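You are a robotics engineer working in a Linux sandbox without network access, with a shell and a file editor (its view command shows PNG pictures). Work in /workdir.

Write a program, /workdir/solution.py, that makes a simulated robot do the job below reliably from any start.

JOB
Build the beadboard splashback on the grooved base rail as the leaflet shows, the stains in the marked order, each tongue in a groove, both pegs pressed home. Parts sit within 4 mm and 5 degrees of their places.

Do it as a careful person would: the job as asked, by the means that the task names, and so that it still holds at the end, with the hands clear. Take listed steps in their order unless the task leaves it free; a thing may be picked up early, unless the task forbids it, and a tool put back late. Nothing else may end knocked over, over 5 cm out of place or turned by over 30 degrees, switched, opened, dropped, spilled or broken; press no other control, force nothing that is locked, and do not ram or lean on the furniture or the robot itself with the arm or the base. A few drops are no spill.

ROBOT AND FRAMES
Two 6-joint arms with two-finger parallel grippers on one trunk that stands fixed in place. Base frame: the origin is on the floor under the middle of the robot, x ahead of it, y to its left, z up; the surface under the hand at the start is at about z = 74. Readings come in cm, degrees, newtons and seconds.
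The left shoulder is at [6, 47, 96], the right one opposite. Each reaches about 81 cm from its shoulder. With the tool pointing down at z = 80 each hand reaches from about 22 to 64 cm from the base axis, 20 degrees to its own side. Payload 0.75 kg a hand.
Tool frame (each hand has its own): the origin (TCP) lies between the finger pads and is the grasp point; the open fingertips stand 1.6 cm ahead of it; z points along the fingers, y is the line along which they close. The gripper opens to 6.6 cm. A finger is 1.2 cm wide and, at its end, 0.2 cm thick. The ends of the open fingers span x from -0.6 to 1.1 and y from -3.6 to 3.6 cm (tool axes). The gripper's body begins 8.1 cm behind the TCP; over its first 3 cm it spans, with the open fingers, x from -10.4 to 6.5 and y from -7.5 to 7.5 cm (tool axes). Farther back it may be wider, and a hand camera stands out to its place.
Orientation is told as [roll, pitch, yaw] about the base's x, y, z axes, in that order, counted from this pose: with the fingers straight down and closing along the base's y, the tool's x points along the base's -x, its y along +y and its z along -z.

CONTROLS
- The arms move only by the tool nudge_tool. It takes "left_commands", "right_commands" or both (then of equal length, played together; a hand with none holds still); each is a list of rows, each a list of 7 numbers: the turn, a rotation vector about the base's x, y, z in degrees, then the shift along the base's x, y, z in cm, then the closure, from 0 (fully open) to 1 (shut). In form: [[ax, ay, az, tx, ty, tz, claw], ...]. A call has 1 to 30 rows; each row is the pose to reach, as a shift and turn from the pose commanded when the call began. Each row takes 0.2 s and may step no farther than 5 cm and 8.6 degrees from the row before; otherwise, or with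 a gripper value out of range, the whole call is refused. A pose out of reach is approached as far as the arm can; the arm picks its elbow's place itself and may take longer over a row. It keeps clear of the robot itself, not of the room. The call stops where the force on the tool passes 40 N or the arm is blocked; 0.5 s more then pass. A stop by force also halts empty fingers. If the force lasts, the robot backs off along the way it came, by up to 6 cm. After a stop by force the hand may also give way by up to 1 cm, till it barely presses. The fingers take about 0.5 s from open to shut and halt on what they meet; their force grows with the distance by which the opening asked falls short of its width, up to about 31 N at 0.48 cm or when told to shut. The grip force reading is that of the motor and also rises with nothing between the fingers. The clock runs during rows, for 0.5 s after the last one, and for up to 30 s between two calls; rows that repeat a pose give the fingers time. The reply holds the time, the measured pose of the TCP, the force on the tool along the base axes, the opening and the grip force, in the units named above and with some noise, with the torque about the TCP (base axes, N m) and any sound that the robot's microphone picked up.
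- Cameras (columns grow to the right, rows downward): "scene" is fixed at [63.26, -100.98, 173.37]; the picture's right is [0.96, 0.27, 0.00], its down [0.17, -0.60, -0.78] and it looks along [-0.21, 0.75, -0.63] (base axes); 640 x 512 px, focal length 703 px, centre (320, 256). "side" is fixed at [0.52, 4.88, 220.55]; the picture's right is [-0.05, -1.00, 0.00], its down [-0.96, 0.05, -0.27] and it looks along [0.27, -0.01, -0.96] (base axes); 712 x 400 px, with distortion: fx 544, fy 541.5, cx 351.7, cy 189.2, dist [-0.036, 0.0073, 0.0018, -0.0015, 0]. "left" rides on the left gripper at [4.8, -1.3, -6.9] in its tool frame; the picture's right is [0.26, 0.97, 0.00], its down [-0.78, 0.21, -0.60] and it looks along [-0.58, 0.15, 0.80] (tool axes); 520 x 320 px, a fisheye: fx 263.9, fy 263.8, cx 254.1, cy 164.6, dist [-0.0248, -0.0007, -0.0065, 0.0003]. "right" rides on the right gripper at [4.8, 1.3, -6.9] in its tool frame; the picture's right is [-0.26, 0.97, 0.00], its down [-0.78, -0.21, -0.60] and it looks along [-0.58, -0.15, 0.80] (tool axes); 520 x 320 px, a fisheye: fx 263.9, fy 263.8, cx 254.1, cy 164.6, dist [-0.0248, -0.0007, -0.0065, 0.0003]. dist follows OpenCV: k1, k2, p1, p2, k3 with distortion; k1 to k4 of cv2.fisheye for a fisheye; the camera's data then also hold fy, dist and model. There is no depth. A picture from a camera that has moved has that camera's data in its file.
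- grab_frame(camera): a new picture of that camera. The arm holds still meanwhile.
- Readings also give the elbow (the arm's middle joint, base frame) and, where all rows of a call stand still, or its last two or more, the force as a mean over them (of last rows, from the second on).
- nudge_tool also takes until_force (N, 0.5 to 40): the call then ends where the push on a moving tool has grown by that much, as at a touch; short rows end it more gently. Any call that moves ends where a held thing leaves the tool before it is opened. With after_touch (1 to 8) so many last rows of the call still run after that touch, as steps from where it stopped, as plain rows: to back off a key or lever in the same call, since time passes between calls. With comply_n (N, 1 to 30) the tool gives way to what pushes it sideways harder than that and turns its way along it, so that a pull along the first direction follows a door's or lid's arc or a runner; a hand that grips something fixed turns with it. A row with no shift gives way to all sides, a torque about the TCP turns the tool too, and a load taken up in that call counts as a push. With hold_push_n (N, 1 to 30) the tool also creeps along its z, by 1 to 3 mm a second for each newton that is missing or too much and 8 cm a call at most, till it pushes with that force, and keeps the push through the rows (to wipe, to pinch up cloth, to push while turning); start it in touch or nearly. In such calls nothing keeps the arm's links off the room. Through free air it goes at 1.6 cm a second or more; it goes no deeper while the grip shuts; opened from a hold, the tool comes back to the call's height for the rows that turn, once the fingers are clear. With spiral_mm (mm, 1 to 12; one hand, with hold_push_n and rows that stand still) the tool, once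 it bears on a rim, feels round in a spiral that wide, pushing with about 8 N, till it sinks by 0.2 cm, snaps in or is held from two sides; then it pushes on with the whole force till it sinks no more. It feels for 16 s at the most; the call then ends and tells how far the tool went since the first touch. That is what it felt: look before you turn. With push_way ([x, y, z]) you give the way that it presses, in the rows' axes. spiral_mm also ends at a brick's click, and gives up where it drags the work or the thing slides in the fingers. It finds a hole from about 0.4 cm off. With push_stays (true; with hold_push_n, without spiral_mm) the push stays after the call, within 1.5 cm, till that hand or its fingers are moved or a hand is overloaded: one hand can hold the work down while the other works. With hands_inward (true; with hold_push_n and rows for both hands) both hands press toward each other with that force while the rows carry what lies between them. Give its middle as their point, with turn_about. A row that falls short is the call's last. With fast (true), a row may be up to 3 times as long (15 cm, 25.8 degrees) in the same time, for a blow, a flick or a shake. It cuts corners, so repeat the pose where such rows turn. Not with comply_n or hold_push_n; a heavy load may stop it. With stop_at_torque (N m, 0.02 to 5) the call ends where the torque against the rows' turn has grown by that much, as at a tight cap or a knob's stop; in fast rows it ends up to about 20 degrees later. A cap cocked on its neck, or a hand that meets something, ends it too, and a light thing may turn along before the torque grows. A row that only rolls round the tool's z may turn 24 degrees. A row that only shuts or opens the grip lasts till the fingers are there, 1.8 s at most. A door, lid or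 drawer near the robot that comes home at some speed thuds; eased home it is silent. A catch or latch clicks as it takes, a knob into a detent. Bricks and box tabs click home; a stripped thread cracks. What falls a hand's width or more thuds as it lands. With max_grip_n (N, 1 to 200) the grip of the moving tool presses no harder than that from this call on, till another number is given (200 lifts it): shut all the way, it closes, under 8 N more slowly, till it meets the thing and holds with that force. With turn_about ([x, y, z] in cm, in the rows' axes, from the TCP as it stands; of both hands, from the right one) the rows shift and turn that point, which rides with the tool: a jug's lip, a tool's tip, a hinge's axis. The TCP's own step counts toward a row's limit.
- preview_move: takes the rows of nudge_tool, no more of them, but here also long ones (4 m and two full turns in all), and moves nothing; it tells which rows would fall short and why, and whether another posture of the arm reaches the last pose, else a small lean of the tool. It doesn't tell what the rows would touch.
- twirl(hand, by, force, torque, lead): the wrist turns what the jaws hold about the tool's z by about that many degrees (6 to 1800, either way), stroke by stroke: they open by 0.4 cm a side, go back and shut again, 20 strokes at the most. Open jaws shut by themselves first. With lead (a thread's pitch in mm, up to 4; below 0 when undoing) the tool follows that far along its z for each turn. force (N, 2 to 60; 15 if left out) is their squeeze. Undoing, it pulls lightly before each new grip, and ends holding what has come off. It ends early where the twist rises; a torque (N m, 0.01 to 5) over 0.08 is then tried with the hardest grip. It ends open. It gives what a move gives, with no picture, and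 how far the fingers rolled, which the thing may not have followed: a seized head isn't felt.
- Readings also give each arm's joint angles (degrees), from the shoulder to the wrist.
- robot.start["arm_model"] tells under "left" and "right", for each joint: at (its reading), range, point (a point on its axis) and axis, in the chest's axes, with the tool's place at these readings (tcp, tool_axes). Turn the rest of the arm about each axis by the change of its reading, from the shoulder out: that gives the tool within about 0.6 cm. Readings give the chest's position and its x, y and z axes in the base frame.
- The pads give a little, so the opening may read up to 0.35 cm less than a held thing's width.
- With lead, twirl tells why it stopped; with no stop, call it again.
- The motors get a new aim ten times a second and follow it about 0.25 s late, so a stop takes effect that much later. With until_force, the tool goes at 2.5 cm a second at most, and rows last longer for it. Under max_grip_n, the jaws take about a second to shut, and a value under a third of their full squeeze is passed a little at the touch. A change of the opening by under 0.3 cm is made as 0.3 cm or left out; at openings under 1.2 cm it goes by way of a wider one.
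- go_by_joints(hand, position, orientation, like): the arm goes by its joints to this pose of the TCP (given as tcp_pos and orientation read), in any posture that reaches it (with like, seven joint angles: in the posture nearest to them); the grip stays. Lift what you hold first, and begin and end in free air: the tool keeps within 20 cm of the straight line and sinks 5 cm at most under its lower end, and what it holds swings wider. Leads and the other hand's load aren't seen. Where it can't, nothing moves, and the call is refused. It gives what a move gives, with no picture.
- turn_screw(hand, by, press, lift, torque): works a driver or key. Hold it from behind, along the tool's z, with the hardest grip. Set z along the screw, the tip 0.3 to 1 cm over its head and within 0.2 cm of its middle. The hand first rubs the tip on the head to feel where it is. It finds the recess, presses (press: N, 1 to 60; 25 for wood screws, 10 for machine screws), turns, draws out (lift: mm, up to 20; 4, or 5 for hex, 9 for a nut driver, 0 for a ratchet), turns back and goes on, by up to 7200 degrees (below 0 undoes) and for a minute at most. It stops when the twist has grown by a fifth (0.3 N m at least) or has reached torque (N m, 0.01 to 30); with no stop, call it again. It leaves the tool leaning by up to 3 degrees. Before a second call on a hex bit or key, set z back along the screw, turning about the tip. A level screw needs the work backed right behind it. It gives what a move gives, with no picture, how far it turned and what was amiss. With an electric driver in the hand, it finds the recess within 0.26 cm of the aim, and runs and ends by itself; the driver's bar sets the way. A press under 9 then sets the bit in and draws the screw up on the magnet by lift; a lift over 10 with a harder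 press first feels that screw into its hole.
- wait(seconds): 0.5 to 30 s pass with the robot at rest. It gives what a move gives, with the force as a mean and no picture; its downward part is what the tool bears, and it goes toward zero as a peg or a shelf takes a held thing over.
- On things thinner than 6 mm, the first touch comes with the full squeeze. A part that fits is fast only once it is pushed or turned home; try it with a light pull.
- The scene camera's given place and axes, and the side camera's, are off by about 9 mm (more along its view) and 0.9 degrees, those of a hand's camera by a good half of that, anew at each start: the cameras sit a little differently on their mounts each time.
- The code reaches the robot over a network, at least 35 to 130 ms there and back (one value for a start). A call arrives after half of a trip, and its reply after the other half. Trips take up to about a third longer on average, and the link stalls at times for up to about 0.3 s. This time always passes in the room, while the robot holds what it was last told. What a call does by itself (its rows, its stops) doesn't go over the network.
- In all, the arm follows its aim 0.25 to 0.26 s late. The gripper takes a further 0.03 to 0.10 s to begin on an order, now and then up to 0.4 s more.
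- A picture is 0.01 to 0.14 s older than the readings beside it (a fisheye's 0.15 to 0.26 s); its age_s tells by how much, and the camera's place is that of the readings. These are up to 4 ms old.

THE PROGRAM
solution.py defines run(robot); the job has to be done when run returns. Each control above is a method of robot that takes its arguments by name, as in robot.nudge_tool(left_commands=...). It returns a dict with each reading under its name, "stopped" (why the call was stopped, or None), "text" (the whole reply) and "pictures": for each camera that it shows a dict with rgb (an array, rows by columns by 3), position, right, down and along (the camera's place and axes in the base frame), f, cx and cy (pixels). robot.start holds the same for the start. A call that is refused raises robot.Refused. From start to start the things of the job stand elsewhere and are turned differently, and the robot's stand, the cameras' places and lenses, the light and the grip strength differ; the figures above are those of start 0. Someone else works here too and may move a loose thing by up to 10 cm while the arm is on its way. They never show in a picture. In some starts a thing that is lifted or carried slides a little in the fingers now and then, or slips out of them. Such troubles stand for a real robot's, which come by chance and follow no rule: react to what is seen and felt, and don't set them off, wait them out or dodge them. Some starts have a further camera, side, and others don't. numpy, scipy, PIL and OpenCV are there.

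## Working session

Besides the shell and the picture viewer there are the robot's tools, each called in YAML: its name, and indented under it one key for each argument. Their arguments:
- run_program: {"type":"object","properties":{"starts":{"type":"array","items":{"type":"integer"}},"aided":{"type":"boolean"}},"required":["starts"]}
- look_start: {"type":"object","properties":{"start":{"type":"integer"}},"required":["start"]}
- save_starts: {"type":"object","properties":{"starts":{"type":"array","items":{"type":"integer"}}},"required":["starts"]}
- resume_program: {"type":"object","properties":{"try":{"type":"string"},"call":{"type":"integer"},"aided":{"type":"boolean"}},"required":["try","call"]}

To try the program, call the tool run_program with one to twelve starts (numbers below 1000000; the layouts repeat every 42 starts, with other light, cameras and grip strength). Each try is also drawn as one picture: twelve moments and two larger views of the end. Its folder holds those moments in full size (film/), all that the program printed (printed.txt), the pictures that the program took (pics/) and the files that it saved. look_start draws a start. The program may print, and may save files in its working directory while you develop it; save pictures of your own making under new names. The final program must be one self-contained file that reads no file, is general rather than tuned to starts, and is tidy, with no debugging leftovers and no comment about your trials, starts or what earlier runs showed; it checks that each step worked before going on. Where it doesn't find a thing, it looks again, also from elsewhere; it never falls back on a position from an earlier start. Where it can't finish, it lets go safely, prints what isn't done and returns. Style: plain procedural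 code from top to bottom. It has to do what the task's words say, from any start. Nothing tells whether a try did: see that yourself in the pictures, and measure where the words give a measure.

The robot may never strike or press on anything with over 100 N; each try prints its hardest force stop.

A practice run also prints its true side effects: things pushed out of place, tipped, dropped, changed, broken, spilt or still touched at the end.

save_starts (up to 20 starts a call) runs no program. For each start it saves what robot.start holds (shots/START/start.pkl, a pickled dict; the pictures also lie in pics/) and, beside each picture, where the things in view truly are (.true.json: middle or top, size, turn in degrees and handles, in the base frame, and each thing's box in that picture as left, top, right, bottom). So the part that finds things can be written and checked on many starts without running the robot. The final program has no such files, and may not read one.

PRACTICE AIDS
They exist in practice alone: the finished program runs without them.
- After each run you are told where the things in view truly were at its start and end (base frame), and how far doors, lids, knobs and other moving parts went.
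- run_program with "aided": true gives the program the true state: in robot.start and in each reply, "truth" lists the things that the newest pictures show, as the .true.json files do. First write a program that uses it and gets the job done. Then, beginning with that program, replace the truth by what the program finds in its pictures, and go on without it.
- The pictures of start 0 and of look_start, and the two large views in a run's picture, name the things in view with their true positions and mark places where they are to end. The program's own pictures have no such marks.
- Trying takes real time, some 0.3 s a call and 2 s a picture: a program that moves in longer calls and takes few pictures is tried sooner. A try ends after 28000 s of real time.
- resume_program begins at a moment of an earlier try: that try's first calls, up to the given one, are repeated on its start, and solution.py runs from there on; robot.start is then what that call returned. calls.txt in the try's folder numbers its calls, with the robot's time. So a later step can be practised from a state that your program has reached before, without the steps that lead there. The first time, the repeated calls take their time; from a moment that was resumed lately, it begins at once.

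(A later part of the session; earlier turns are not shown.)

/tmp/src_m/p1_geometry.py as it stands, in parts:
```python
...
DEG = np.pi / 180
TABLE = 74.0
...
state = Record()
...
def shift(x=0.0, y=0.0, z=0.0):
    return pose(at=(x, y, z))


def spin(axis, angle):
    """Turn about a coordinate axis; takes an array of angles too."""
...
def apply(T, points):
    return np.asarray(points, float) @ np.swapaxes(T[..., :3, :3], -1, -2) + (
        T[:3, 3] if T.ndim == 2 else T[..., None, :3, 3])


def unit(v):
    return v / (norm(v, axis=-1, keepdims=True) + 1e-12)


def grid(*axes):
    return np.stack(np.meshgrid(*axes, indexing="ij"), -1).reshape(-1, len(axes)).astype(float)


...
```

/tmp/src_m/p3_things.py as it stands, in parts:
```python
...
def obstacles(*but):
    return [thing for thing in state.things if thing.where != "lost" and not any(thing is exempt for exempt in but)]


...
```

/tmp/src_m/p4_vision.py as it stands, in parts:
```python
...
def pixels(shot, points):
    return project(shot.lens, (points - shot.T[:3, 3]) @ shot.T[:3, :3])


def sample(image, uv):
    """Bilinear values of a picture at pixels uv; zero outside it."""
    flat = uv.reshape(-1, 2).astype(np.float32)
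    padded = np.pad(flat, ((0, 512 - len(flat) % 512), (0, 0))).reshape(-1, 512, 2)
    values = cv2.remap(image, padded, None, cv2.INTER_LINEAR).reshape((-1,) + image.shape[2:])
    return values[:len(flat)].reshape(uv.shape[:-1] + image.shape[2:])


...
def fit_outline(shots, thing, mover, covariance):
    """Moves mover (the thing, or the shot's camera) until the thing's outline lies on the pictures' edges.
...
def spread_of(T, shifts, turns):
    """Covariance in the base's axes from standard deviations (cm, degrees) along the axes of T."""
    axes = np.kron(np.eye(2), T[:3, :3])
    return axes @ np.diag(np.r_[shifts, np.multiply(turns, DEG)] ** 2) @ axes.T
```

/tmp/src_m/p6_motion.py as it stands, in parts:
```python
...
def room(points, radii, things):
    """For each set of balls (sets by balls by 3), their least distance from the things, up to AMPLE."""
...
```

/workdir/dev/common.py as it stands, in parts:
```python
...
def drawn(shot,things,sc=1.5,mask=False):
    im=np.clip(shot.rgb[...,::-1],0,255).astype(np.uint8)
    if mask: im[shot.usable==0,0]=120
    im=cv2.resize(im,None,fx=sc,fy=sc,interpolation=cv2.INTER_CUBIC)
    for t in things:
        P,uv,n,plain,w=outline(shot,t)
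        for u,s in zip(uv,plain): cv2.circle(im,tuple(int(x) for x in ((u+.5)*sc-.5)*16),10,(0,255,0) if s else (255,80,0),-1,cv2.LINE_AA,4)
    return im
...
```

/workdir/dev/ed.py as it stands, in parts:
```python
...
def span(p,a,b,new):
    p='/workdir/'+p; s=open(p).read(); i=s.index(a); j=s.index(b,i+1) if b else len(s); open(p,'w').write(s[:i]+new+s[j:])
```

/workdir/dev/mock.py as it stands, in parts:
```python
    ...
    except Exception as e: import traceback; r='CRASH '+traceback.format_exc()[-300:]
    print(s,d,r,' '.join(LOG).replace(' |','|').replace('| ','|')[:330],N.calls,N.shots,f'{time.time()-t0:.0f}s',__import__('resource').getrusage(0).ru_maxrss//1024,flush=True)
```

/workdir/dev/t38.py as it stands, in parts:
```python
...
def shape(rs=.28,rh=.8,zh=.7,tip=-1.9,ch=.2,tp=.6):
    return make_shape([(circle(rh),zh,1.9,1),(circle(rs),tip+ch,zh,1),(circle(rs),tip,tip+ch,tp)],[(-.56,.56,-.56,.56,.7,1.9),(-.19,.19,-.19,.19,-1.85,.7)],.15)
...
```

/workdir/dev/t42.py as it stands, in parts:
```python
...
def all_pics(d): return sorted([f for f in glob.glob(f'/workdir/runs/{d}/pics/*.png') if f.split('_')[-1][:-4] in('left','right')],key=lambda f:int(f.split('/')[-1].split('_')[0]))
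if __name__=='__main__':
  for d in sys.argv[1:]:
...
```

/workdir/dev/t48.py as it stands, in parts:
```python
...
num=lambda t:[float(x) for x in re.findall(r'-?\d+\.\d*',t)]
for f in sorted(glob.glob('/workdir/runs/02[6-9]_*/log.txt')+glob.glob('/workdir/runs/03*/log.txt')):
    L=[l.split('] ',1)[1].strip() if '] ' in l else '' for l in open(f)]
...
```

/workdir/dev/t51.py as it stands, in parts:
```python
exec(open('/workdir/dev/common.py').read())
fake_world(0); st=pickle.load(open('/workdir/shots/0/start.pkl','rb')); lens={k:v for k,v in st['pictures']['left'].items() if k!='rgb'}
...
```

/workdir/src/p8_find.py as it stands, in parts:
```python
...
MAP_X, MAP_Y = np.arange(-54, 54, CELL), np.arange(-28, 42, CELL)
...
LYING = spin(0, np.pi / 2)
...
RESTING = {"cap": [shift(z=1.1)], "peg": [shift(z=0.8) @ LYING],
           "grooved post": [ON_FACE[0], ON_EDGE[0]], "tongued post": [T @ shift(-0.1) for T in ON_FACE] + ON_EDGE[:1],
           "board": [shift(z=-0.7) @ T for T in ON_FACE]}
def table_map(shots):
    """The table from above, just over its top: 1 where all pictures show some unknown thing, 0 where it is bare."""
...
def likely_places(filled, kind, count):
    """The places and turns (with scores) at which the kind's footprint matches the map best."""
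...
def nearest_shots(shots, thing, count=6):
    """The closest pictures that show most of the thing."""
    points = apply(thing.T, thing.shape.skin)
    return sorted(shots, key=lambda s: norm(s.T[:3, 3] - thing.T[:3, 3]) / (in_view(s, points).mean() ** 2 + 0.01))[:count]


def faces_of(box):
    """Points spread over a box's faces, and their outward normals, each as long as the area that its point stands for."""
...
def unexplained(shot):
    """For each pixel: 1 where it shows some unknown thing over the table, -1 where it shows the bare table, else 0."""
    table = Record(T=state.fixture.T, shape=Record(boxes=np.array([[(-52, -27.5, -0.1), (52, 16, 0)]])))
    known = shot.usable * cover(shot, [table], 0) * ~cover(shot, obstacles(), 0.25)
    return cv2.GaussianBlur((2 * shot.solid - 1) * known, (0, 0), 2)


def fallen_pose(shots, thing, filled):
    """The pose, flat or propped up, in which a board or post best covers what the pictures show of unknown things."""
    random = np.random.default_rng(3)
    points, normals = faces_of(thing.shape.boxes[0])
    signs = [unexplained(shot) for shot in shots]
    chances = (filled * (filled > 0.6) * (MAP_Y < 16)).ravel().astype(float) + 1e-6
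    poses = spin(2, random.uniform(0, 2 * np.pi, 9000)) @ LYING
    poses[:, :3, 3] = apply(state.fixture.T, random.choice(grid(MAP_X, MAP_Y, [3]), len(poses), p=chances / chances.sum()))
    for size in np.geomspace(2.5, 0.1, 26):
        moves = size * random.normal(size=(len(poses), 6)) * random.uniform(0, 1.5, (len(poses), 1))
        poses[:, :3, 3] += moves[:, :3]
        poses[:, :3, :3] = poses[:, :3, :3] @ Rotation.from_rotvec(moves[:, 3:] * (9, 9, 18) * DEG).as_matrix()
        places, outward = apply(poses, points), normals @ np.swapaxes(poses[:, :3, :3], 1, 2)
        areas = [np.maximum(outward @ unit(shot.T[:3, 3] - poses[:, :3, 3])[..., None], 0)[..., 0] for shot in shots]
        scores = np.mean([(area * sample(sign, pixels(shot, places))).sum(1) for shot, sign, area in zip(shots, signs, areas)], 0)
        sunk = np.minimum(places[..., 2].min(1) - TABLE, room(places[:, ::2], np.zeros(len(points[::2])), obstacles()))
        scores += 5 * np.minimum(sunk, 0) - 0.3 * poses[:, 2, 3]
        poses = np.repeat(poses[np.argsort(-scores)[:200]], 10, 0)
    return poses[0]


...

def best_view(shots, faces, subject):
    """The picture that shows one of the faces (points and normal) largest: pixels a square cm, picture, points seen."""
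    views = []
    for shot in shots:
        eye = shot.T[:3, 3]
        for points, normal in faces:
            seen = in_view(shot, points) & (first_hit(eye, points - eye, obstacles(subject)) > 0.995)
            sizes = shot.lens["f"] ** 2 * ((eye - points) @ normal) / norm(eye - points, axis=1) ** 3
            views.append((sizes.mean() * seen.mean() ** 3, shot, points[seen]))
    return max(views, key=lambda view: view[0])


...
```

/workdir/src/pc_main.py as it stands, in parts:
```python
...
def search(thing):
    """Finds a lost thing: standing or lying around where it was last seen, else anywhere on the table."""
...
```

```bash
cd /workdir; cat dev/common.py; cat dev/hooks.py | head -80; ls runs/030_start*/search*.pkl | wc -l; sed -n 1,226p src/p4_vision.py | grep -n "^def \|^[A-Z_]* ="; cat dev/ed.py
```

```text
import pickle,json,time,sys,glob
sys.path.insert(0,'/workdir/dev')
from sheet import sheet
for f in sorted(glob.glob('/workdir/src/p*.py')): exec(compile(open(f).read(),f,'exec'))
np.set_printoptions(precision=2,suppress=True,linewidth=200)
D6=np.r_[1,1,1,1/DEG,1/DEG,1/DEG]
def drawn(shot,things,sc=1.5,mask=False):
    im=np.clip(shot.rgb[...,::-1],0,255).astype(np.uint8)
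    if mask: im[shot.usable==0,0]=120
    im=cv2.resize(im,None,fx=sc,fy=sc,interpolation=cv2.INTER_CUBIC)
    for t in things:
        P,uv,n,plain,w=outline(shot,t)
        for u,s in zip(uv,plain): cv2.circle(im,tuple(int(x) for x in ((u+.5)*sc-.5)*16),10,(0,255,0) if s else (255,80,0),-1,cv2.LINE_AA,4)
    return im
def truth_pose(x):
    n=x['name']; a=x['yaw']*DEG; c=x['centre']
    if 'board' in n: return 'board',shift(*c)@spin(2,a)
    if 'post' in n: return n,shift(*c)@spin(2,a)@spin(0,np.pi/2)@shift(-.2*(n[0]=='t'))
    if 'cap' in n: return 'cap',shift(*c)@spin(2,a)
    if 'peg' in n: return 'peg',shift(*c)@spin(2,a)@spin(0,np.pi/2)
    return None,None
def world_from_truth(tr,loose=True):
    b=np.array([x['centre'] for x in tr if 'board' in x['name']]); dx=round(b[:,0].min()-29.8); dy=round(b[:,1].max()-35.5)
    state.things=[]; state.fixture=add_thing('fixture',shift(49.5+dx,-1+dy,74)@spin(2,-np.pi/2),'fixed')
    for x in tr:
        k,T=truth_pose(x)
        if k and (loose or k=='board'): add_thing(k,T,'rack' if k=='board' else 'table').stain=x['name'].split()[0]
    return dx,dy
def truth_of(s): return json.load(open(f'/workdir/shots/{s}/pics/000_side.true.json'))['things']
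def fake_world(s):
    st=pickle.load(open(f'/workdir/shots/{s}/start.pkl','rb'))
    state.arms=[make_arm(st,h) for h in('left','right')]
    for a in state.arms:
        begin_calibration(a,st['pictures'][a.name]); a.joints=a.aim=np.array([-8*a.side,-5,85,0,85,0])*DEG
    return world_from_truth(truth_of(s))
def gname(g):
    z=g.G[:3,2]; t=np.degrees(np.arctan2(z[1-g.closing],-z[2])); return f"{'EF'[g.closing]}z{(g.G[2,3]):.0f}t{t:.0f}"

def load_survey(f):
    d=pickle.load(open(f,'rb')); place_fixture(d['fixture']); shots=[]
    for r in d['rec']:
        s=make_shot(r['pic'],r['gains']); s.T=r['T']; hide(s,r['usable']==0); s.share=r['share']; s.rec=r; shots.append(s)
    return d,shots
SURVEYS=sorted(glob.glob('/workdir/runs/*/survey.pkl'))
from PIL import Image
def load_pic(f):
    p=json.load(open(f[:-4]+'.json')); p['rgb']=np.array(Image.open(f).convert('RGB')); return p
def load_st(f):
    s,n=pickle.load(open(f,'rb')); vars(state).update(vars(s))
    for t in state.things: t.shape=SHAPES[t.kind]
def pic_files(d):
    calls=[l.split() for l in open(f'/workdir/runs/{d}/calls.txt') if l[0].isdigit()]; out={}; k=0
    for c in calls:
        k+=1
        if c[-1]=='grab_frame': out[int(c[0])]=None
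    fs=sorted([f for f in glob.glob(f'/workdir/runs/{d}/pics/*.png') if not f.split('/')[-1].startswith('000')],key=lambda f:int(f.split('/')[-1].split('_')[0]))
    return dict(zip(list(out)[::-1],fs[::-1]))
# ---- development hooks
import pickle as _pk, os as _os
np.set_printoptions(precision=2,suppress=True,linewidth=220)
D6=np.r_[1,1,1,1/DEG,1/DEG,1/DEG]
DEV=Record(n=0,t=0,truth={},calls=0,fits=[],quiet=False)
def P6(T,ref): return untwist(inv(ref)@T)*D6
_LOG=open('log.txt','w')
def say(*a): print(f'[{DEV.t:.0f}s c{DEV.calls}]',*a,flush=True,file=_LOG)
class Spy:
    def __init__(s,r): s.r=r; s.start=r.start; s.Refused=r.Refused; s.note(r.start)
    def note(s,r):
        DEV.t=r.get('t',DEV.t); DEV.last=r
        if 'truth' in r: DEV.tr=r['truth']
    def __getattr__(s,k):
        f=getattr(s.r,k)
        def g(*a,**kw):
            DEV.calls+=1; r=f(*a,**kw); s.note(r)
            if r.get('stopped'): say('STOP',r['stopped'][:75],[np.round(r[h+'_joint angles']).tolist() for h in('left','right') if h in r['stopped']])
            if any(w in r['text'] for w in('short','reach','itself','clear')): say('TEXT',[l for l in r['text'].split('\n') if ' ' in l.split(':')[0] and not l.startswith(('left_','right_','chest'))])
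            if 'sound' in r: say('SOUND',r['sound'])
            return r
        return g
def truth_pose(x):
    n=x['name']; a=x['yaw']*DEG; c=x['centre']
    if 'board' in n: return 'board',shift(*c)@spin(2,a)
    if 'post' in n: return n,shift(*c)@spin(2,a)@spin(0,np.pi/2)@shift(-.2*(n[0]=='t'))
    if 'cap' in n: return 'cap',shift(*c)@spin(2,a)
    if 'peg' in n: return 'peg',shift(*c)@spin(2,a)@spin(0,np.pi/2)
    return None,None
def drawn(shot,things,sc=1.5):
    im=np.clip(shot.rgb[...,::-1],0,255).astype(np.uint8)
    im[shot.for_edges==0,0]=np.minimum(im[shot.for_edges==0,0].astype(int)+35,255)
    im=cv2.resize(im,None,fx=sc,fy=sc,interpolation=cv2.INTER_CUBIC)
    for t in things:
        P,uv,n,plain,w=outline(shot,t)
        for u,s in zip(uv,plain): cv2.circle(im,tuple(int(x) for x in ((u+.5)*sc-.5)*16),10,(0,0,255) if t.kind=='fixture' else (0,255,0) if s else (255,80,0),-1,cv2.LINE_AA,4)
    return im
def dump(shot,things,tag):
    DEV.n+=1; im=drawn(shot,things); cv2.putText(im,f'{DEV.n} {tag}',(5,18),0,.55,(0,255,255),1,cv2.LINE_AA); cv2.imwrite(f'f{DEV.n:03d}.jpg',im,[1,88]); return DEV.n
_fit=fit_outline
def fit_outline(shots,thing,mover,cov):
    T0=mover.T.copy(); r=_fit(shots,thing,mover,cov)
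    if mover is thing and thing.kind!='fixture' and not DEV.quiet:
        ns=[dump(s,[state.fixture,thing],f'{thing.kind} {r.share:.2f}') for s in shots]
        say('fit',thing.kind,thing.where,ns,f'{r.share:.2f} L{r.length:.0f}',P6(thing.T,T0))
    return r
def truth_near(thing):
    DEV.tr=[]; state.robot.grab_frame(camera='scene')
    c=[x for x in DEV.tr if thing.kind.split()[-1] in x['name']]
    if not c: return None
    x=min(c,key=lambda x:norm(x['centre']-thing.T[:3,3])); return apply(inv(state.fixture.T),x['centre']),x['yaw'],x['tilt']
def save_state(name):
    r=state.robot; state.robot=None; _pk.dump((state,DEV.calls),open(name+'.pkl','wb')); state.robot=r; say('saved',name)
def load_state(path,robot):
    s,n=_pk.load(open(path,'rb')); vars(state).update(vars(s)); state.robot=Spy(robot); DEV.calls=n
def begin_aided(robot):
    state.robot=Spy(robot); st=robot.start
    state.arms=[make_arm(st,h) for h in('left','right')]
    for a in state.arms: begin_calibration(a,st['pictures'][a.name])
    s=int(_os.getcwd().split('start')[-1].split('_')[0])%42
    import json; tr=json.load(open(f'/workdir/shots/{s}/pics/000_side.true.json'))['things']
    b=np.array([x['centre'] for x in tr if 'board' in x['name']]); dx=round(b[:,0].min()-29.8); dy=round(b[:,1].max()-35.5)
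    state.things=[]; state.fixture=add_thing('fixture',shift(49.5+dx,-1+dy,74)@spin(2,-np.pi/2),'fixed')
    for x in tr:
        k,T=truth_pose(x)
        if k: add_thing(k,T,'rack' if k=='board' else 'table').stain=x['name'].split()[0]
def report(arm,tag,ref):
    say(tag,'thing',P6(arm.held.T,ref) if arm.held else P6(tool_pose(arm),ref),'err',gap(tool_pose(arm),aimed_pose(arm))*D6,'F',arm.wrench[:3],'w',arm.width)
ORDER='bare honey bare honey walnut walnut honey bare honey bare'.split()
def pick_board(i):
    c=[b for b in state.things if b.kind=='board' and b.where=='rack' and b.stain==ORDER[i]]
    return min(c,key=lambda b:(np.sign(apply(inv(state.fixture.T),b.T[:3,3])[0])*(1 if i<5 else -1),b.T[0,3]))
def panel_truth():
    DEV.tr=[]; state.robot.grab_frame(camera='scene'); o=[]
    for x in DEV.tr:
        p=apply(inv(state.fixture.T),x['centre'])
        if abs(p[1])<2.5 and abs(p[0])<28: o.append((round(p[0],1),round(p[1],1),round(p[2],1),x['name'][:2],x['yaw'],x['tilt']))
    return ' '.join(f'{n}({a},{b},{c}|{y:.0f},{t})' for a,b,c,n,y,t in sorted(o))
76
3:def project(lens, points):
22:def pixels(shot, points):
26:def sample(image, uv):
34:def grey_gains(rgb):
46:def camera_pose(picture):
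51:def make_shot(picture, gains):
68:def sort_pixels(shot, robot):
85:def solids(things):
91:def first_hit(origin, rays, things):
103:def in_view(shot, points, for_edges=False):
108:def outline(shot, thing):
135:def edge_profiles(shot, uv, normals, plain, offsets):
148:def edge_rows(shot, points, uv, normals, centre):
154:def best_guess(rows, likeness, weights, offsets, mean, covariance):
172:def fit_outline(shots, thing, mover, covariance):
221:def spread_of(T, shifts, turns):
def sub(p,old,new):
    p='/workdir/'+p; s=open(p).read(); assert s.count(old)==1,(p,s.count(old),old[:60]); open(p,'w').write(s.replace(old,new))
def span(p,a,b,new):
    p='/workdir/'+p; s=open(p).read(); i=s.index(a); j=s.index(b,i+1) if b else len(s); open(p,'w').write(s[:i]+new+s[j:])
```

```bash
cd /workdir; cat src/p4_vision.py
```

```text
# ---------------------------------------------------------------- pictures

def project(lens, points):
    """Pixels of points given in the camera's frame."""
    x, y, z = points[..., 0], points[..., 1], points[..., 2]
    k = lens.get("dist")
    if lens.get("model") == "fisheye":
        radius = np.hypot(x, y) + 1e-9
        angle = np.minimum(np.arctan2(radius, z), 1.5)
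        scale = angle * np.polyval([*k[3::-1], 1], angle ** 2) / radius
        x, y = x * scale, y * scale
    else:
        x, y = x / np.maximum(z, 1), y / np.maximum(z, 1)
        if k is not None:
            r2 = np.minimum(x * x + y * y, 2)
            scale = np.polyval([k[4], k[1], k[0], 1], r2)
            x, y = (x * scale + 2 * k[2] * x * y + k[3] * (r2 + 2 * x * x),
                    y * scale + 2 * k[3] * x * y + k[2] * (r2 + 2 * y * y))
    return np.stack([lens["f"] * x + lens["cx"], lens.get("fy", lens["f"]) * y + lens["cy"]], -1)


def pixels(shot, points):
    return project(shot.lens, (points - shot.T[:3, 3]) @ shot.T[:3, :3])


def sample(image, uv):
    """Bilinear values of a picture at pixels uv; zero outside it."""
    flat = uv.reshape(-1, 2).astype(np.float32)
    padded = np.pad(flat, ((0, 512 - len(flat) % 512), (0, 0))).reshape(-1, 512, 2)
    values = cv2.remap(image, padded, None, cv2.INTER_LINEAR).reshape((-1,) + image.shape[2:])
    return values[:len(flat)].reshape(uv.shape[:-1] + image.shape[2:])


def grey_gains(rgb):
    """Channel gains that make the picture's commonest tint, that of the table, neutral."""
    small = cv2.resize(rgb.astype(np.float32), None, fx=0.25, fy=0.25, interpolation=cv2.INTER_AREA).reshape(-1, 3)
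    small = small[(small.min(1) > 35) & (small.max(1) < 170)]
    tints = np.log(small[:, [0, 2]] / small[:, [1]])
    centre = np.zeros(2)
    for width in (0.12, 0.08, 0.05, 0.04, 0.03, 0.03):
        weights = np.exp(-((tints - centre) ** 2).sum(1) / (2 * width ** 2)) + 1e-9
        centre = weights @ tints / weights.sum()
    return np.exp([-centre[0], 0, -centre[1]]).astype(np.float32)


def camera_pose(picture):
    turn = Rotation.from_matrix(np.array([picture["right"], picture["down"], picture["along"]]).T)
    return pose(turn.as_matrix(), picture["position"])


def make_shot(picture, gains):
    """A picture with its camera's pose, colour features, and how much each pixel looks like wood."""
    rgb = picture["rgb"].astype(np.float32) * gains
    soft = cv2.GaussianBlur(rgb, (0, 0), 1.0)
    warmth = (soft[..., 0] - soft[..., 2]) / (soft.sum(2) + 40)
    mix = np.array([[1 / 3, 1 / 3, 1 / 3], [1.5, 0, -1.5], [-0.5, 1, -0.5]], np.float32)
    sharp = np.zeros(warmth.shape, np.uint8)
    sharp[3:-3, 3:-3] = 1
    if picture.get("model") == "fisheye":
        rows, columns = np.indices(warmth.shape)
        sharp[np.hypot(columns - picture["cx"], rows - picture["cy"]) > 0.96 * picture["f"]] = 0
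    shot = Record(lens={k: v for k, v in picture.items() if k != "rgb"}, T=camera_pose(picture), rgb=soft, sharp=sharp,
                  features=cv2.GaussianBlur(rgb, (0, 0), 0.6) @ mix.T, wood=np.clip((warmth - 0.02) / 0.05, 0, 1))
    sort_pixels(shot, np.zeros(warmth.shape, bool))
    return shot


def sort_pixels(shot, robot):
    """Finds the table's brightness, how unlike the table each pixel is, and which pixels can be used.

    Those that may show the robot cannot; for edges, only those are left out that are as dark and grey as it is.
    """
    grey = shot.rgb.mean(2)
    shot.usable = shot.sharp * ~robot
    spots = apply(state.fixture.T, grid(np.arange(-30, 30.1), np.arange(-22, 12.1), [0]))
    uv = pixels(shot, spots[in_view(shot, spots)])
    greys = sample(grey, uv)[sample(shot.wood, uv) < 0.2]
    shot.level = level = np.percentile(greys, 60) if len(greys) > 25 else 110.0
    bright = (grey - min(1.4 * level, 0.55 * level + 115)) / min(0.3 * level, 0.3 * (255 - level))
    shot.solid = np.maximum(shot.wood, np.clip(bright, 0, 1)).astype(np.float32)
    dull = (robot & (shot.wood < 0.5) & (grey < 0.9 * level)).astype(np.uint8)
    shot.for_edges = shot.sharp * (cv2.dilate(cv2.erode(dull, np.ones((3, 3), np.uint8)), np.ones((7, 7), np.uint8)) == 0)


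def solids(things):
    """All boxes of these things: inverse poses, centres, half sizes."""
    boxes = [(inv(t.T), box.mean(0), (box[1] - box[0]) / 2) for t in things for box in t.shape.boxes]
    return [np.array(column) for column in zip(*boxes)]


def first_hit(origin, rays, things):
    """How far along each ray (in lengths of the ray) the first of the things is met; infinite if none."""
    if not things:
        return np.full(len(rays), np.inf)
    inverses, centres, halves = solids(things)
    start = (inverses[:, :3, :3] @ origin + inverses[:, :3, 3] - centres)[..., None]
    way = inverses[:, :3, :3] @ rays.T + 1e-9
    middle, half = -start / way, halves[..., None] / abs(way)
    near, far = (middle - half).max(1), (middle + half).min(1)
    return np.where((near < far) & (near > 0), near, np.inf).min(0)


def in_view(shot, points, for_edges=False):
    usable = sample(shot.for_edges if for_edges else shot.usable, pixels(shot, points))
    return (usable > 0) & ((points - shot.T[:3, 3]) @ shot.T[:3, 2] > 1)


def outline(shot, thing):
    """The visible points of a thing's outline: place, pixel, outward normal, whether the table is behind, weight."""
    eye = shot.T[:3, 3]
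    S = thing.shape.samples @ thing.T[:3, :3].T
    S[:, 0] += thing.T[:3, 3]
    facing = np.einsum("nij,nj->ni", S[:, 2:], eye - S[:, 0]) > 0
    S = S[facing[:, 0] != facing[:, 1]]
    S = S[in_view(shot, S[:, 0], for_edges=True)]
    points, runs = S[:, 0], S[:, 1]
    outward = unit(np.cross(runs, points - eye))
    outward *= np.sign((outward * (S[:, 2] + S[:, 3])).sum(1))[:, None]
    uv = pixels(shot, points)
    along = (pixels(shot, points + 0.1 * runs) - uv) * 10
    normals = unit(along[:, ::-1] * [1, -1])
    normals *= np.sign(((pixels(shot, points + 0.05 * outward) - uv) * normals).sum(1))[:, None]
    distance = norm(points - eye, axis=1)
    others = obstacles(thing) + [thing]
    clear = first_hit(eye, points + 0.07 * unit(S[:, 2] + S[:, 3]) - eye, others) > 1 - 0.02 / distance
    clear &= norm(along, axis=1) * distance / shot.lens["f"] > 0.15 * norm(runs, axis=1)
    beside = points + outward * (2.5 * distance / shot.lens["f"])[:, None] - eye
    clear &= np.isinf(first_hit(eye, beside, [thing])) | (thing.kind == "fixture")
    ground = apply(inv(state.fixture.T), eye + beside * ((TABLE - eye[2]) / np.minimum(beside[:, 2], -1e-6))[:, None])
    plain = np.isinf(first_hit(eye, beside, others)) & (abs(ground[:, 0]) < 48) & (abs(ground[:, 1] + 2) < 24)
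    weights = np.minimum(norm(along, axis=1) / 4, 1)
    return points[clear], uv[clear], normals[clear], plain[clear], weights[clear]


def edge_profiles(shot, uv, normals, plain, offsets):
    """Along each normal: the picture's gradient, and how much it looks like a thing's outline (0 to 1)."""
    line = uv[:, None] + offsets[None, :, None] * normals[:, None]
    across, along = normals[:, None], normals[:, None, ::-1] * [1, -1]
    change = sum(sample(shot.features, line - across / 2 + k * along) -
                 sample(shot.features, line + across / 2 + k * along) for k in (-0.8, 0.8)) / 2
    gradient = norm(change, axis=2)
    solid, wood = (np.clip(1.6 * (sample(image, line - 2.5 * across) - sample(image, line + 2.5 * across)), 0, 1)
                   for image in (shot.solid, shot.wood))
    likeness = gradient ** 2 / (gradient ** 2 + 50) * np.where(plain[:, None], solid, 0.3 + 0.5 * wood)
    return gradient, likeness * sample(shot.for_edges, line)


def edge_rows(shot, points, uv, normals, centre):
    """How far each outline point moves along its normal, in pixels, for a small shift and turn about centre."""
    slope = np.stack([((pixels(shot, points + 0.01 * e) - uv) * normals).sum(1) / 0.01 for e in np.eye(3)], 1)
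    return np.c_[slope, np.cross(points - centre, slope)]


def best_guess(rows, likeness, weights, offsets, mean, covariance):
    """The shift and turn, drawn about mean, that lays the outline best on the edges."""
    random = np.random.default_rng(len(rows))
    step = offsets[1] - offsets[0]
    centre, spread, stiffness = mean, covariance, inv(covariance)
    for _ in range(7):
        blur = max(1.0, 0.25 * np.sqrt(np.mean(((rows @ spread) * rows).sum(1))))
        table = cv2.GaussianBlur(likeness.astype(np.float32), (0, 0), blur / step, sigmaY=0.01,
                                 borderType=cv2.BORDER_CONSTANT) * (weights * blur)[:, None]
        guesses = centre + random.normal(size=(700, 6)) @ np.linalg.cholesky(spread).T
        columns = np.clip(np.rint((guesses @ rows.T - offsets[0]) / step), 0, len(offsets) - 1).astype(int)
        scores = table[np.arange(len(rows)), columns].sum(1)
        scores -= 0.004 * weights.sum() * (((guesses - mean) @ stiffness) * (guesses - mean)).sum(1)
        best = guesses[np.argsort(-scores)[:35]]
        centre, spread = best.mean(0), 0.9 * np.cov(best.T) + 0.1 * spread
    return centre


def fit_outline(shots, thing, mover, covariance):
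    """Moves mover (the thing, or the shot's camera) until the thing's outline lies on the pictures' edges.

    Returns the share of the outline that found an edge, its length, and the normal equations of the edges.
    """
    sign = 1 if mover is thing else -1
    expected, stiffness = mover.T.copy(), inv(covariance)
    result = Record(share=0.0, length=0.0, H=np.zeros((6, 6)), g=np.zeros(6))
    for stage, reach in enumerate((None, None, 4.0, 2.5, 2.0)):
        seen = [(shot, *outline(shot, thing)) for shot in shots]
        seen = [entry for entry in seen if len(entry[1])]
        if sum(len(entry[1]) for entry in seen) < 8:
            return result
        rows = sign * np.concatenate([edge_rows(s, P, uv, n, mover.T[:3, 3]) for s, P, uv, n, _, _ in seen])
        weights = np.concatenate([entry[5] for entry in seen])
        if reach is None:
            spread = covariance * (1.0, 0.15)[stage]
            doubt = np.sqrt(np.mean(((rows @ spread) * rows).sum(1)))
            if doubt < 1.2:
                continue
            offsets = np.linspace(-1, 1, 81) * min(3.5 * doubt + 3, 70)
        else:
            offsets = np.arange(-reach - 0.5, reach + 0.6, 0.5)
        profiles = [edge_profiles(s, uv, n, plain, offsets) for s, _, uv, n, plain, _ in seen]
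        gradient, likeness = (np.concatenate(column) for column in zip(*profiles))
        if reach is None:
            mover.T = nudged(mover.T, best_guess(rows, likeness, weights, offsets, np.zeros(6), spread))
            continue
        peaks = (gradient[:, 1:-1] >= gradient[:, :-2]) & (gradient[:, 1:-1] > gradient[:, 2:])
        merit = peaks * likeness[:, 1:-1] * np.sqrt(gradient[:, 1:-1]) * np.exp(-(offsets[1:-1] / reach) ** 2)
        index, column = np.arange(len(rows)), merit.argmax(1) + 1
        before, peak, after = (gradient[index, column + k] for k in (-1, 0, 1))
        found = offsets[column] + np.clip(0.25 * (before - after) / np.minimum(before - 2 * peak + after, -1e-6), -1, 1)
        trust = likeness[index, column] * (merit.max(1) > 0)
        move, away = np.zeros(6), gap(mover.T, expected)
        for _ in range(5):
            misses = rows @ move - found
            pull = weights * trust / (1 + (misses / (0.3 * reach)) ** 2) ** 2 / 0.7 ** 2
            result.H = rows.T @ (rows * pull[:, None])
            move -= np.linalg.solve(result.H + stiffness, rows.T @ (pull * misses) + stiffness @ (away + move))
        mover.T = nudged(mover.T, move)
        misses = rows @ move - found
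        result.g = rows.T @ (pull * misses)
        result.length = weights.sum()
        near = abs(misses) < np.clip(0.1 * norm(rows[:, :3], axis=1), 1, 1.6)
        result.share = weights[near & (trust > 0.12)].sum() / result.length
    return result


def spread_of(T, shifts, turns):
    """Covariance in the base's axes from standard deviations (cm, degrees) along the axes of T."""
    axes = np.kron(np.eye(2), T[:3, :3])
    return axes @ np.diag(np.r_[shifts, np.multiply(turns, DEG)] ** 2) @ axes.T
```

```bash
cd /workdir; pkill -f mock_m; cp -r src dev/src_030; cat > /tmp/e1.py <<'EOF'
exec(open('/workdir/dev/ed.py').read())
span('src/p8_find.py','def fallen_pose','def best_view','''def fallen_pose(signs, thing, spots, start):
    """The pose, flat, upright or propped up, in which a board or post best covers what pictures show of unknown things.

    The search sets out from the pose start, turned every way, at each of the spots. Returns the score too.
    """
    random = np.random.default_rng(3)
    points, normals = faces_of(thing.shape.boxes[0])
    poses = spin(2, random.uniform(0, 2 * np.pi, len(spots))) @ start
    poses[:, :3, 3] += spots
    for size in np.geomspace(2.5, 0.1, 26):
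        moves = size * random.normal(size=(len(poses), 6)) * random.uniform(0, 1.5, (len(poses), 1))
        poses[:, :3, 3] += moves[:, :3]
        poses[:, :3, :3] = poses[:, :3, :3] @ Rotation.from_rotvec(moves[:, 3:] * (9, 9, 18) * DEG).as_matrix()
        places, outward = apply(poses, points), normals @ np.swapaxes(poses[:, :3, :3], 1, 2)
        areas = [np.maximum(outward @ unit(shot.T[:3, 3] - poses[:, :3, 3])[..., None], 0)[..., 0] for shot, _ in signs]
        scores = np.mean([(area * sample(sign, pixels(shot, places))).sum(1) for (shot, sign), area in zip(signs, areas)], 0)
        aloft = np.minimum(places[..., 2].min(1) - TABLE, room(places[:, ::2], np.zeros(len(points[::2])), obstacles()))
        scores -= np.maximum(-5 * aloft, 2 * aloft) + 0.3 * (poses[:, 2, 3] - TABLE)
        poses = np.repeat(poses[np.argsort(-scores)[:200]], 10, 0)
    return poses[0], scores.max()


def fallen_guesses(shots, thing, filled):
    """Poses, with their doubts and merits, in which a board or post may have come down."""
    random = np.random.default_rng(4)
    signs = [(shot, unexplained(shot)) for shot in shots]
    chances = (filled * (filled > 0.6) * (MAP_Y < 16)).ravel().astype(float) + 1e-6
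    spots = np.r_[apply(state.fixture.T, random.choice(grid(MAP_X, MAP_Y, [0]), 5000, p=chances / chances.sum())),
                  random.normal((*thing.T[:2, 3], TABLE), (6, 6, 0), (3000, 3))]
    centre, guesses = shift(*thing.shape.boxes[0].mean(0)), []
    for start in (shift(z=3) @ LYING, shift(z=9.5)):
        T, score = fallen_pose(signs, thing, spots, start)
        print('   hyp',apply(inv(state.fixture.T),T[:3,3]),T[2,:3],round(score,1))
        body = T @ centre
        guesses += [(body @ spin(2, roll) @ spin(0, flip) @ inv(centre), spread_of(body, (0.5, 0.5, 0.6), (4, 4, 10)), 0.15)
                    for roll, flip in grid(np.arange(4) * np.pi / 2, (0, np.pi)) if score > 0]
    return guesses


def find_on_table(shots, thing, fallen=False):
    """Looks in the pictures for a lost thing that lies on the table or, if fallen, on others; tells whether it was found."""
    filled, guesses, last = table_map(shots), [], thing.T
    for place, score in likely_places(filled, thing.kind, 3):
        doubt = spread_of(place, (0.25, 0.25, 0.03), (0.2, 0.2, 4 if thing.kind == "peg" else 1.2))
        guesses += [(place @ spin(2, turn) @ T, doubt, 0.3 * score) for T in RESTING[thing.kind] for turn in (0, np.pi)]
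    if fallen and thing.kind not in ("peg", "cap"):
        guesses += fallen_guesses(shots, thing, filled)
    found = []
    for thing.T, doubt, merit in guesses:
        share = fit_outline(nearest_shots(shots, thing), thing, thing, doubt).share
        found.append((share + merit, share, thing.T))
    _, share, T = max(found, key=lambda entry: entry[0], default=(0, 0, last))
    print('   share',round(share,2))
    thing.T, thing.where = (T, "table") if share > 0.45 else (last, "lost")
    return share > 0.45


''')
EOF
python3 /tmp/e1.py
cat > dev/t52.py <<'EOF'
exec(open('/workdir/dev/common.py').read())
import re
def firsts():
    out=[]
    for d in sorted(glob.glob('/workdir/runs/030_start*')):
        L=open(d+'/log.txt').read().split('DROP')[1:]
        for blk in L:
            m=re.search(r'find (\S+)@(\[.*?\]) (\w+) (\[.*?\]) \[(\d+)\]',blk)
            if m:
                c=[f for f in glob.glob(d+'/search*.pkl') if 0<=int(m[5])-int(f[-7:-4])<=1]
                if c: out.append((c[0],m[2],m[3],m[4],'RESULT ok' in blk))
    return out
if __name__=='__main__':
  F=firsts(); part=int(sys.argv[1]); sel=sys.argv[2:]
  for k,(f,p,ok,zr,good) in enumerate(F):
    if (k%2!=part and not sel) or (sel and str(k) not in sel): continue
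    s,sh,i=pickle.load(open(f,'rb')); vars(state).update(vars(s)); shots=[Record(**x) for x in sh]; t=state.things[i]
    print(k,f[18:],'old',p,ok,zr,good); t0=time.time()
    r=find_on_table(shots,t,True); print('   new',r,apply(inv(state.fixture.T),t.T[:3,3]),t.T[2,:3],f'{time.time()-t0:.0f}s',flush=True)
    im=np.hstack([drawn(x,[t],1) for x in shots]); cv2.putText(im,f'{k} {r}',(5,20),0,.7,(0,255,255),2); cv2.imwrite(f'/workdir/v/d{k:02d}.jpg',im)
EOF
export OMP_NUM_THREADS=1 OPENBLAS_NUM_THREADS=1; (python3 dev/t52.py 0 > /tmp/a0.txt 2>&1 &  python3 dev/t52.py 1 > /tmp/a1.txt 2>&1; wait); cat /tmp/a0.txt /tmp/a1.txt | tr '\n' ' ' | sed 's/\([0-9]*\) _start/\n\1 s/g; s/  */ /g; s/search//g; s/.pkl//g' | sort -n
```

```text
0 start0/023 old [11.6 6.3 0.3] True [-0.99 -0.01 -0.11] True hyp [11.63 5.97 0.64] [-0.03 1. 0. ] 4.2 hyp [-11.35 -6.04 8.03] [-0.04 0.02 1. ] 14.8 share 0.91 new True [-11.62 -6.14 8.05] [ 0. -0. 1.] 9s 2 start0/060 old [-13. -2.7 3.2] False [-0.88 -0.29 -0.38] True hyp [-12.98 -2.87 3.61] [-0.4 0.84 -0.37] 16.2 hyp [-17.2 -2.89 6.47] [ 0.03 -0.59 0.81] 15.6 share 0.46 new True [-17.69 -3.03 6.92] [ 0.09 -0.55 0.83] 11s 4 start0/107 old [-2.8 -6.6 0.6] True [-0. -1. -0.] False hyp [-2.77 -5.96 0.63] [-0.01 1. -0. ] 26.8 hyp [-2.73 -5.88 0.62] [ 0.01 1. -0. ] 26.8 share 0.71 new True [-2.84 -6.56 0.61] [-0.01 1. 0. ] 11s 6 start10/061 old [-0.6 -7.9 1. ] True [-0.03 -1. -0.04] True hyp [-1.4 -7.2 0.69] [-0.08 1. 0. ] 37.9 hyp [-1.37 -7.14 0.67] [-0.07 1. -0. ] 37.8 share 0.76 new True [-0.54 -7.92 0.61] [ 0.06 -1. 0.01] 12s 8 start10/089 old [ 11.4 -16.2 4.1] True [-0.01 1. -0.07] True hyp [ 11.57 -16.94 2.84] [0.01 1. 0.01] 6.6 hyp [ 11.3 -17. 2.79] [0. 1. 0.] 6.6 share 0.47 new True [ 11.46 -16.17 4.12] [-0.01 -1. 0.07] 12s 10 start10/122 old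 [ 6.4 -10.2 3.5] True [ 0.04 -0.99 0.17] True hyp [ 5.52 -5.73 3.93] [0.01 0.98 0.22] 26.5 hyp [ 6.31 -5.58 3.92] [-0. -0.98 0.22] 26.5 share 0.62 new True [ 6.18 -6.28 4.2 ] [ 0.04 -0.99 0.17] 11s 12 start10/184 old [47.8 -0.5 1.8] True [ 0.36 -0.91 0.21] True hyp [48.17 -0.38 0.8 ] [-0.23 0.97 -0. ] 22.3 hyp [44.13 -2.13 2.36] [-0.16 0.96 0.22] 22.4 share 0.81 new True [45.33 -1.24 2.54] [ 0.3 0.93 -0.23] 9s 14 start17/057 old [-6.5 -7.2 8. ] True [ 0. -0. -1.] True hyp [-11.23 -3.27 5.41] [ 0.85 0.48 -0.21] 6.2 hyp [-5.92 -7.03 8.05] [-0.09 -0.01 1. ] 17.9 share 0.96 new True [-6.54 -7.18 8.05] [0. 0. 1.] 10s 16 start17/119 old [-16.2 -14. 2.8] True [ 0.02 -1. -0. ] True hyp [-15.83 -13.72 2.79] [-0.11 0.99 0.07] 43.2 hyp [-15.79 -13.7 2.85] [-0.06 -1. -0.07] 43.1 share 0.83 new True [-16.16 -14. 2.76] [ 0.02 -1. -0. ] 12s 18 start17/166 old [28.3 -3.3 2.4] True [-1. 0.01 -0. ] True hyp [28.13 -3.12 2.88] [0.99 0.13 0.07] 23.9 hyp [48.36 5.73 2.96] [-0.2 0.93 -0.31] 7.9 share 0.9 new True [28.3 -3.31 2.41] [-1. -0.01 0. ] 9s 20 start2/060 old [-27.3 -23.8 0.3] True [ 0.07 -1. 0.01] True hyp [-27.39 -22.97 0.78] [-0.19 0.98 0. ] 45.4 hyp [-27.44 -22.95 0.76] [-0.18 -0.98 -0. ] 45.4 share 0.64 new True [-27.31 -23.75 0.34] [ 0.07 -1. 0.01] 13s 22 start2/119 old [-18.1 -4.1 1.2] True [ 0.63 -0.78 -0.01] False hyp [-18.26 -3.94 1.19] [-0.71 0.7 0.01] 3.9 hyp [-17.74 -3.45 1.69] [ 0.68 -0.73 -0.01] 3.7 share 0.63 new True [-17.74 -3.13 1.86] [ 0.67 -0.75 0. ] 13s 24 start24/056 old [-29.6 -5.8 3.9] True [ 0.25 -0.91 0.33] False hyp [-29.75 -6.42 3.64] [-0.14 0.94 0.3 ] 28.0 hyp [-29.36 -6.26 3.22] [ 0.23 -0.93 0.3 ] 28.1 share 0.51 new True [-29.59 -5.76 3.9 ] [ 0.25 -0.91 0.33] 14s 26 start33/041 old [-20.1 -4.3 5.8] False [-0.37 0.74 0.56] False hyp [-20.11 -3.93 5.61]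 [0.63 0.53 0.56] 15.7 hyp [-19.66 -4.3 5.03] [-0.67 -0.51 0.54] 15.8 share 0.43 new False [-23.51 -9.13 17.56] [-0. -0. 1.] 14s 28 start5/076 old [-11.7 -7.2 8. ] True [ 0. -0. 1.] True hyp [-12.53 -6.97 8.04] [-0.05 -0.02 -1. ] 18.0 hyp [-12.46 -6.97 8.04] [-0.06 0.02 1. ] 17.9 share 0.99 new True [-11.65 -7.17 8. ] [ 0. -0. 1.] 9s 30 start5/117 old [-14.4 -14.8 2.6] True [ 0.09 0.97 -0.24] True hyp [-13.92 -14.76 2.46] [-0.03 0.98 -0.22] 38.6 hyp [-13.94 -14.79 2.43] [-0.01 -0.98 0.21] 38.6 share 0.82 new True [-14.37 -14.76 2.62] [ 0.09 0.97 -0.24] 13s 32 start8/030 old [-12.7 -7. 8. ] True [ 0. -0. -1.] True hyp [-17.77 -4.39 6.11] [ 0.85 0.29 -0.43] 5.6 hyp [-12.28 -6.73 8.04] [-0.05 -0.01 1. ] 16.6 share 0.93 new True [-12.7 -6.98 8.05] [0. 0. 1.] 12s 34 start8/070 old [-31.1 -30.8 1.6] False [-0.68 0.73 0. ] False hyp [-36.48 -30.86 1.15] [-0.64 0.77 0.01] 0.2 hyp [-33.87 -7.73 11.18] [-0.22 0.17 0.96] 1.0 share 0.58 new True [-34.03 -6.66 12.06] [0.17 0.22 0.96] 9s 1 start0/046 old [-16. -7.1 8. ] True [ 0. -0. -1.] True hyp [-15.97 -6.95 8.11] [ 0.06 0.01 -1. ] 17.7 hyp [-16.79 -6.99 8.04] [-0.05 0.01 1. ] 17.8 share 0.99 new True [-16.01 -7.05 8.01] [ 0. -0. -1.] 10s 3 start0/078 old [ 35.4 -10.4 5.6] True [ 0.93 -0.37 0.01] False hyp [ 35.4 -10.2 5.38] [0.86 0.51 0.07] 13.3 hyp [ 35.48 -10.51 4.64] [-0.88 0.47 -0.08] 13.3 share 0.82 new True [ 35.39 -10.38 5.61] [ 0.93 0.37 -0.01] 11s 5 start10/031 old [-3. -7.7 2.1] True [-0.38 0.92 0.1 ] True hyp [-2.69 -6.03 2. ] [ 0.56 0.83 -0.07] 23.6 hyp [-2.65 -6.05 2.02] [ 0.6 -0.8 0.07] 23.6 share 0.63 new True [-2.68 -5.57 2.25] [ 0.86 -0.51 0.01] 11s 7 start10/079 old [-11.8 -8.8 0.6] True [ 0. -1. -0.] True hyp [-11.84 -8.1 0.66] [-0.05 1. 0. ] 55.4 hyp [-11.84 -8.08 0.63] [-0.04 -1. -0. ] 55.4 share 0.95 new True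 [-11.77 -8.77 0.59] [ 0. -1. -0.] 12s 9 start10/100 old [-17.7 -7.4 0.2] True [0.06 1. 0. ] False hyp [-17.49 -8.01 0.81] [-0.25 0.97 0. ] 39.9 hyp [-17.47 -7.9 0.79] [-0.22 0.98 -0. ] 39.9 share 0.85 new True [-17.74 -7.41 0.21] [ 0.05 -1. -0.01] 11s 11 start10/159 old [ 13.6 -15.3 3.1] True [0.01 1. 0.07] True hyp [ 14.13 -14.83 3.29] [-0.35 0.92 0.15] 19.5 hyp [ 14.11 -15.06 3.36] [-0.31 -0.94 -0.12] 19.7 share 0.81 new True [ 13.57 -15.33 3.05] [0.01 1. 0.07] 12s 13 start17/046 old [-12.6 -6.9 8. ] True [ 0.01 -0. 1. ] True hyp [-7.59 -4.18 4.53] [-0.93 0.29 -0.22] 4.5 hyp [-13.42 -6.73 8.03] [-0.04 0.01 1. ] 16.4 share 0.93 new True [-12.6 -6.89 8.04] [ 0.01 0. -1. ] 10s 15 start17/100 old [ 7.3 -26.3 1.1] True [-0.01 1. -0.03] True hyp [ 8.02 -25.82 0.82] [-0.23 0.97 0. ] 4.8 hyp [ 8.37 -25.81 0.76] [-0.16 0.99 0. ] 4.8 share 0.91 new True [ 7.71 -26.33 1.07] [ 0.04 1. -0. ] 9s 17 start17/142 old [25.3 -5.5 2.3] True [ 0.08 -0.98 0.19] True hyp [24.97 -5.71 0.66] [-0.01 1. 0.05] 37.9 hyp [24.37 -5.28 0.29] [-0. 1. 0.] 37.8 share 0.5 new True [25.26 -5.54 2.29] [ 0.08 0.98 -0.19] 12s 19 start2/036 old [-23.9 -10.7 2.9] True [ 0.01 -1. -0.01] True hyp [-23.66 -10.48 3.08] [-0.12 0.98 0.14] 21.5 hyp [-23.72 -10.46 3.14] [-0.1 0.98 0.16] 21.5 share 0.68 new True [-23.89 -10.66 2.87] [0.01 1. 0.01] 11s 21 start2/097 old [-17.2 -4.8 2.4] True [-1. 0.01 -0. ] False hyp [-16.88 -4.48 1.58] [-0.99 0.16 0. ] 20.0 hyp [-16.9 -4.49 1.59] [-0.99 0.17 -0. ] 20.0 share 0.74 new True [-17.19 -4.75 2.4 ] [-1. 0.01 -0. ] 13s 23 start24/033 old [-29.6 -5.8 3.9] True [ 0.26 -0.91 0.33] False hyp [-29.41 -6.19 3.59] [-0.14 0.92 0.35] 29.7 hyp [-29.4 -6.16 3.55] [-0.13 0.93 0.35] 29.7 share 0.59 new True [-29.58 -5.76 3.92] [ 0.25 -0.91 0.33] 14s 25 start33/031 old [3.3 7.8 0.8] True [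 0.07 -1. 0.01] False hyp [3.32 8.07 0.67] [-0.06 1. 0. ] 9.4 hyp [3.56 7.32 0.79] [ 0.1 -1. 0. ] 9.3 share 0.5 new True [3.37 7.81 0.76] [ 0.06 1. -0.01] 13s 27 start5/026 old [ -7.2 -13. 3.4] True [ 0.04 -1. 0.04] False hyp [ -7.98 -12.57 4.08] [ 0.83 0.55 -0.1 ] 7.5 hyp [ 2.44 -36.53 0.61] [-0. 1. -0.] -0.2 share 0.67 new True [ -7.22 -13.01 3.37] [ 0.04 -1. 0.05] 10s 29 start5/101 old [ 6.2 -16.9 2. ] True [-0.25 -0.97 -0.02] True hyp [ 6.11 -17.27 1.25] [-0.12 0.99 0.05] 22.9 hyp [ 6.13 -17.24 1.35] [-0.11 -0.99 -0.04] 22.9 share 0.63 new True [ 6.06 -16.87 2.05] [-0.2 0.98 0.05] 13s 31 start5/137 old [-5.9 4.1 0.7] True [-0.06 1. 0. ] False hyp [-6.84 4.04 0.63] [ 0. 1. -0.] 1.4 hyp [ 25.08 -32.67 0.62] [ 0.01 -1. 0. ] -0.2 share 0.64 new True [-6.84 3.8 0.48] [ 0.02 1. -0.02] 10s 33 start8/045 old [-32.1 -10.5 5.4] True [1. 0. 0.] True hyp [-31.85 -10.33 4.63] [-1. 0.1 -0.01] 10.8 hyp [-31.85 -10.35 4.63] [-0.99 0.11 -0.01] 10.8 share 0.98 new True [-32.07 -10.51 5.43] [ 1. -0. -0.] 13s 35 start8/083 old [13.2 6.8 0.6] True [-0. -1. -0.] False hyp [13.28 6.5 0.77] [-0.17 0.99 -0. ] 56.8 hyp [13.28 6.43 0.75] [-0.14 -0.99 0. ] 56.8 share 0.8 new True [13.21 6.79 0.62] [-0. -1. -0.] 14s 
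```

```bash
cd /workdir; python3 -c "
import cv2,numpy as np
cv2.imwrite('v/m.png',np.vstack([cv2.imread(f'v/d{k:02d}.jpg') for k in (2,25,31,34,17,8)]))"
```

```text
(no output)
```

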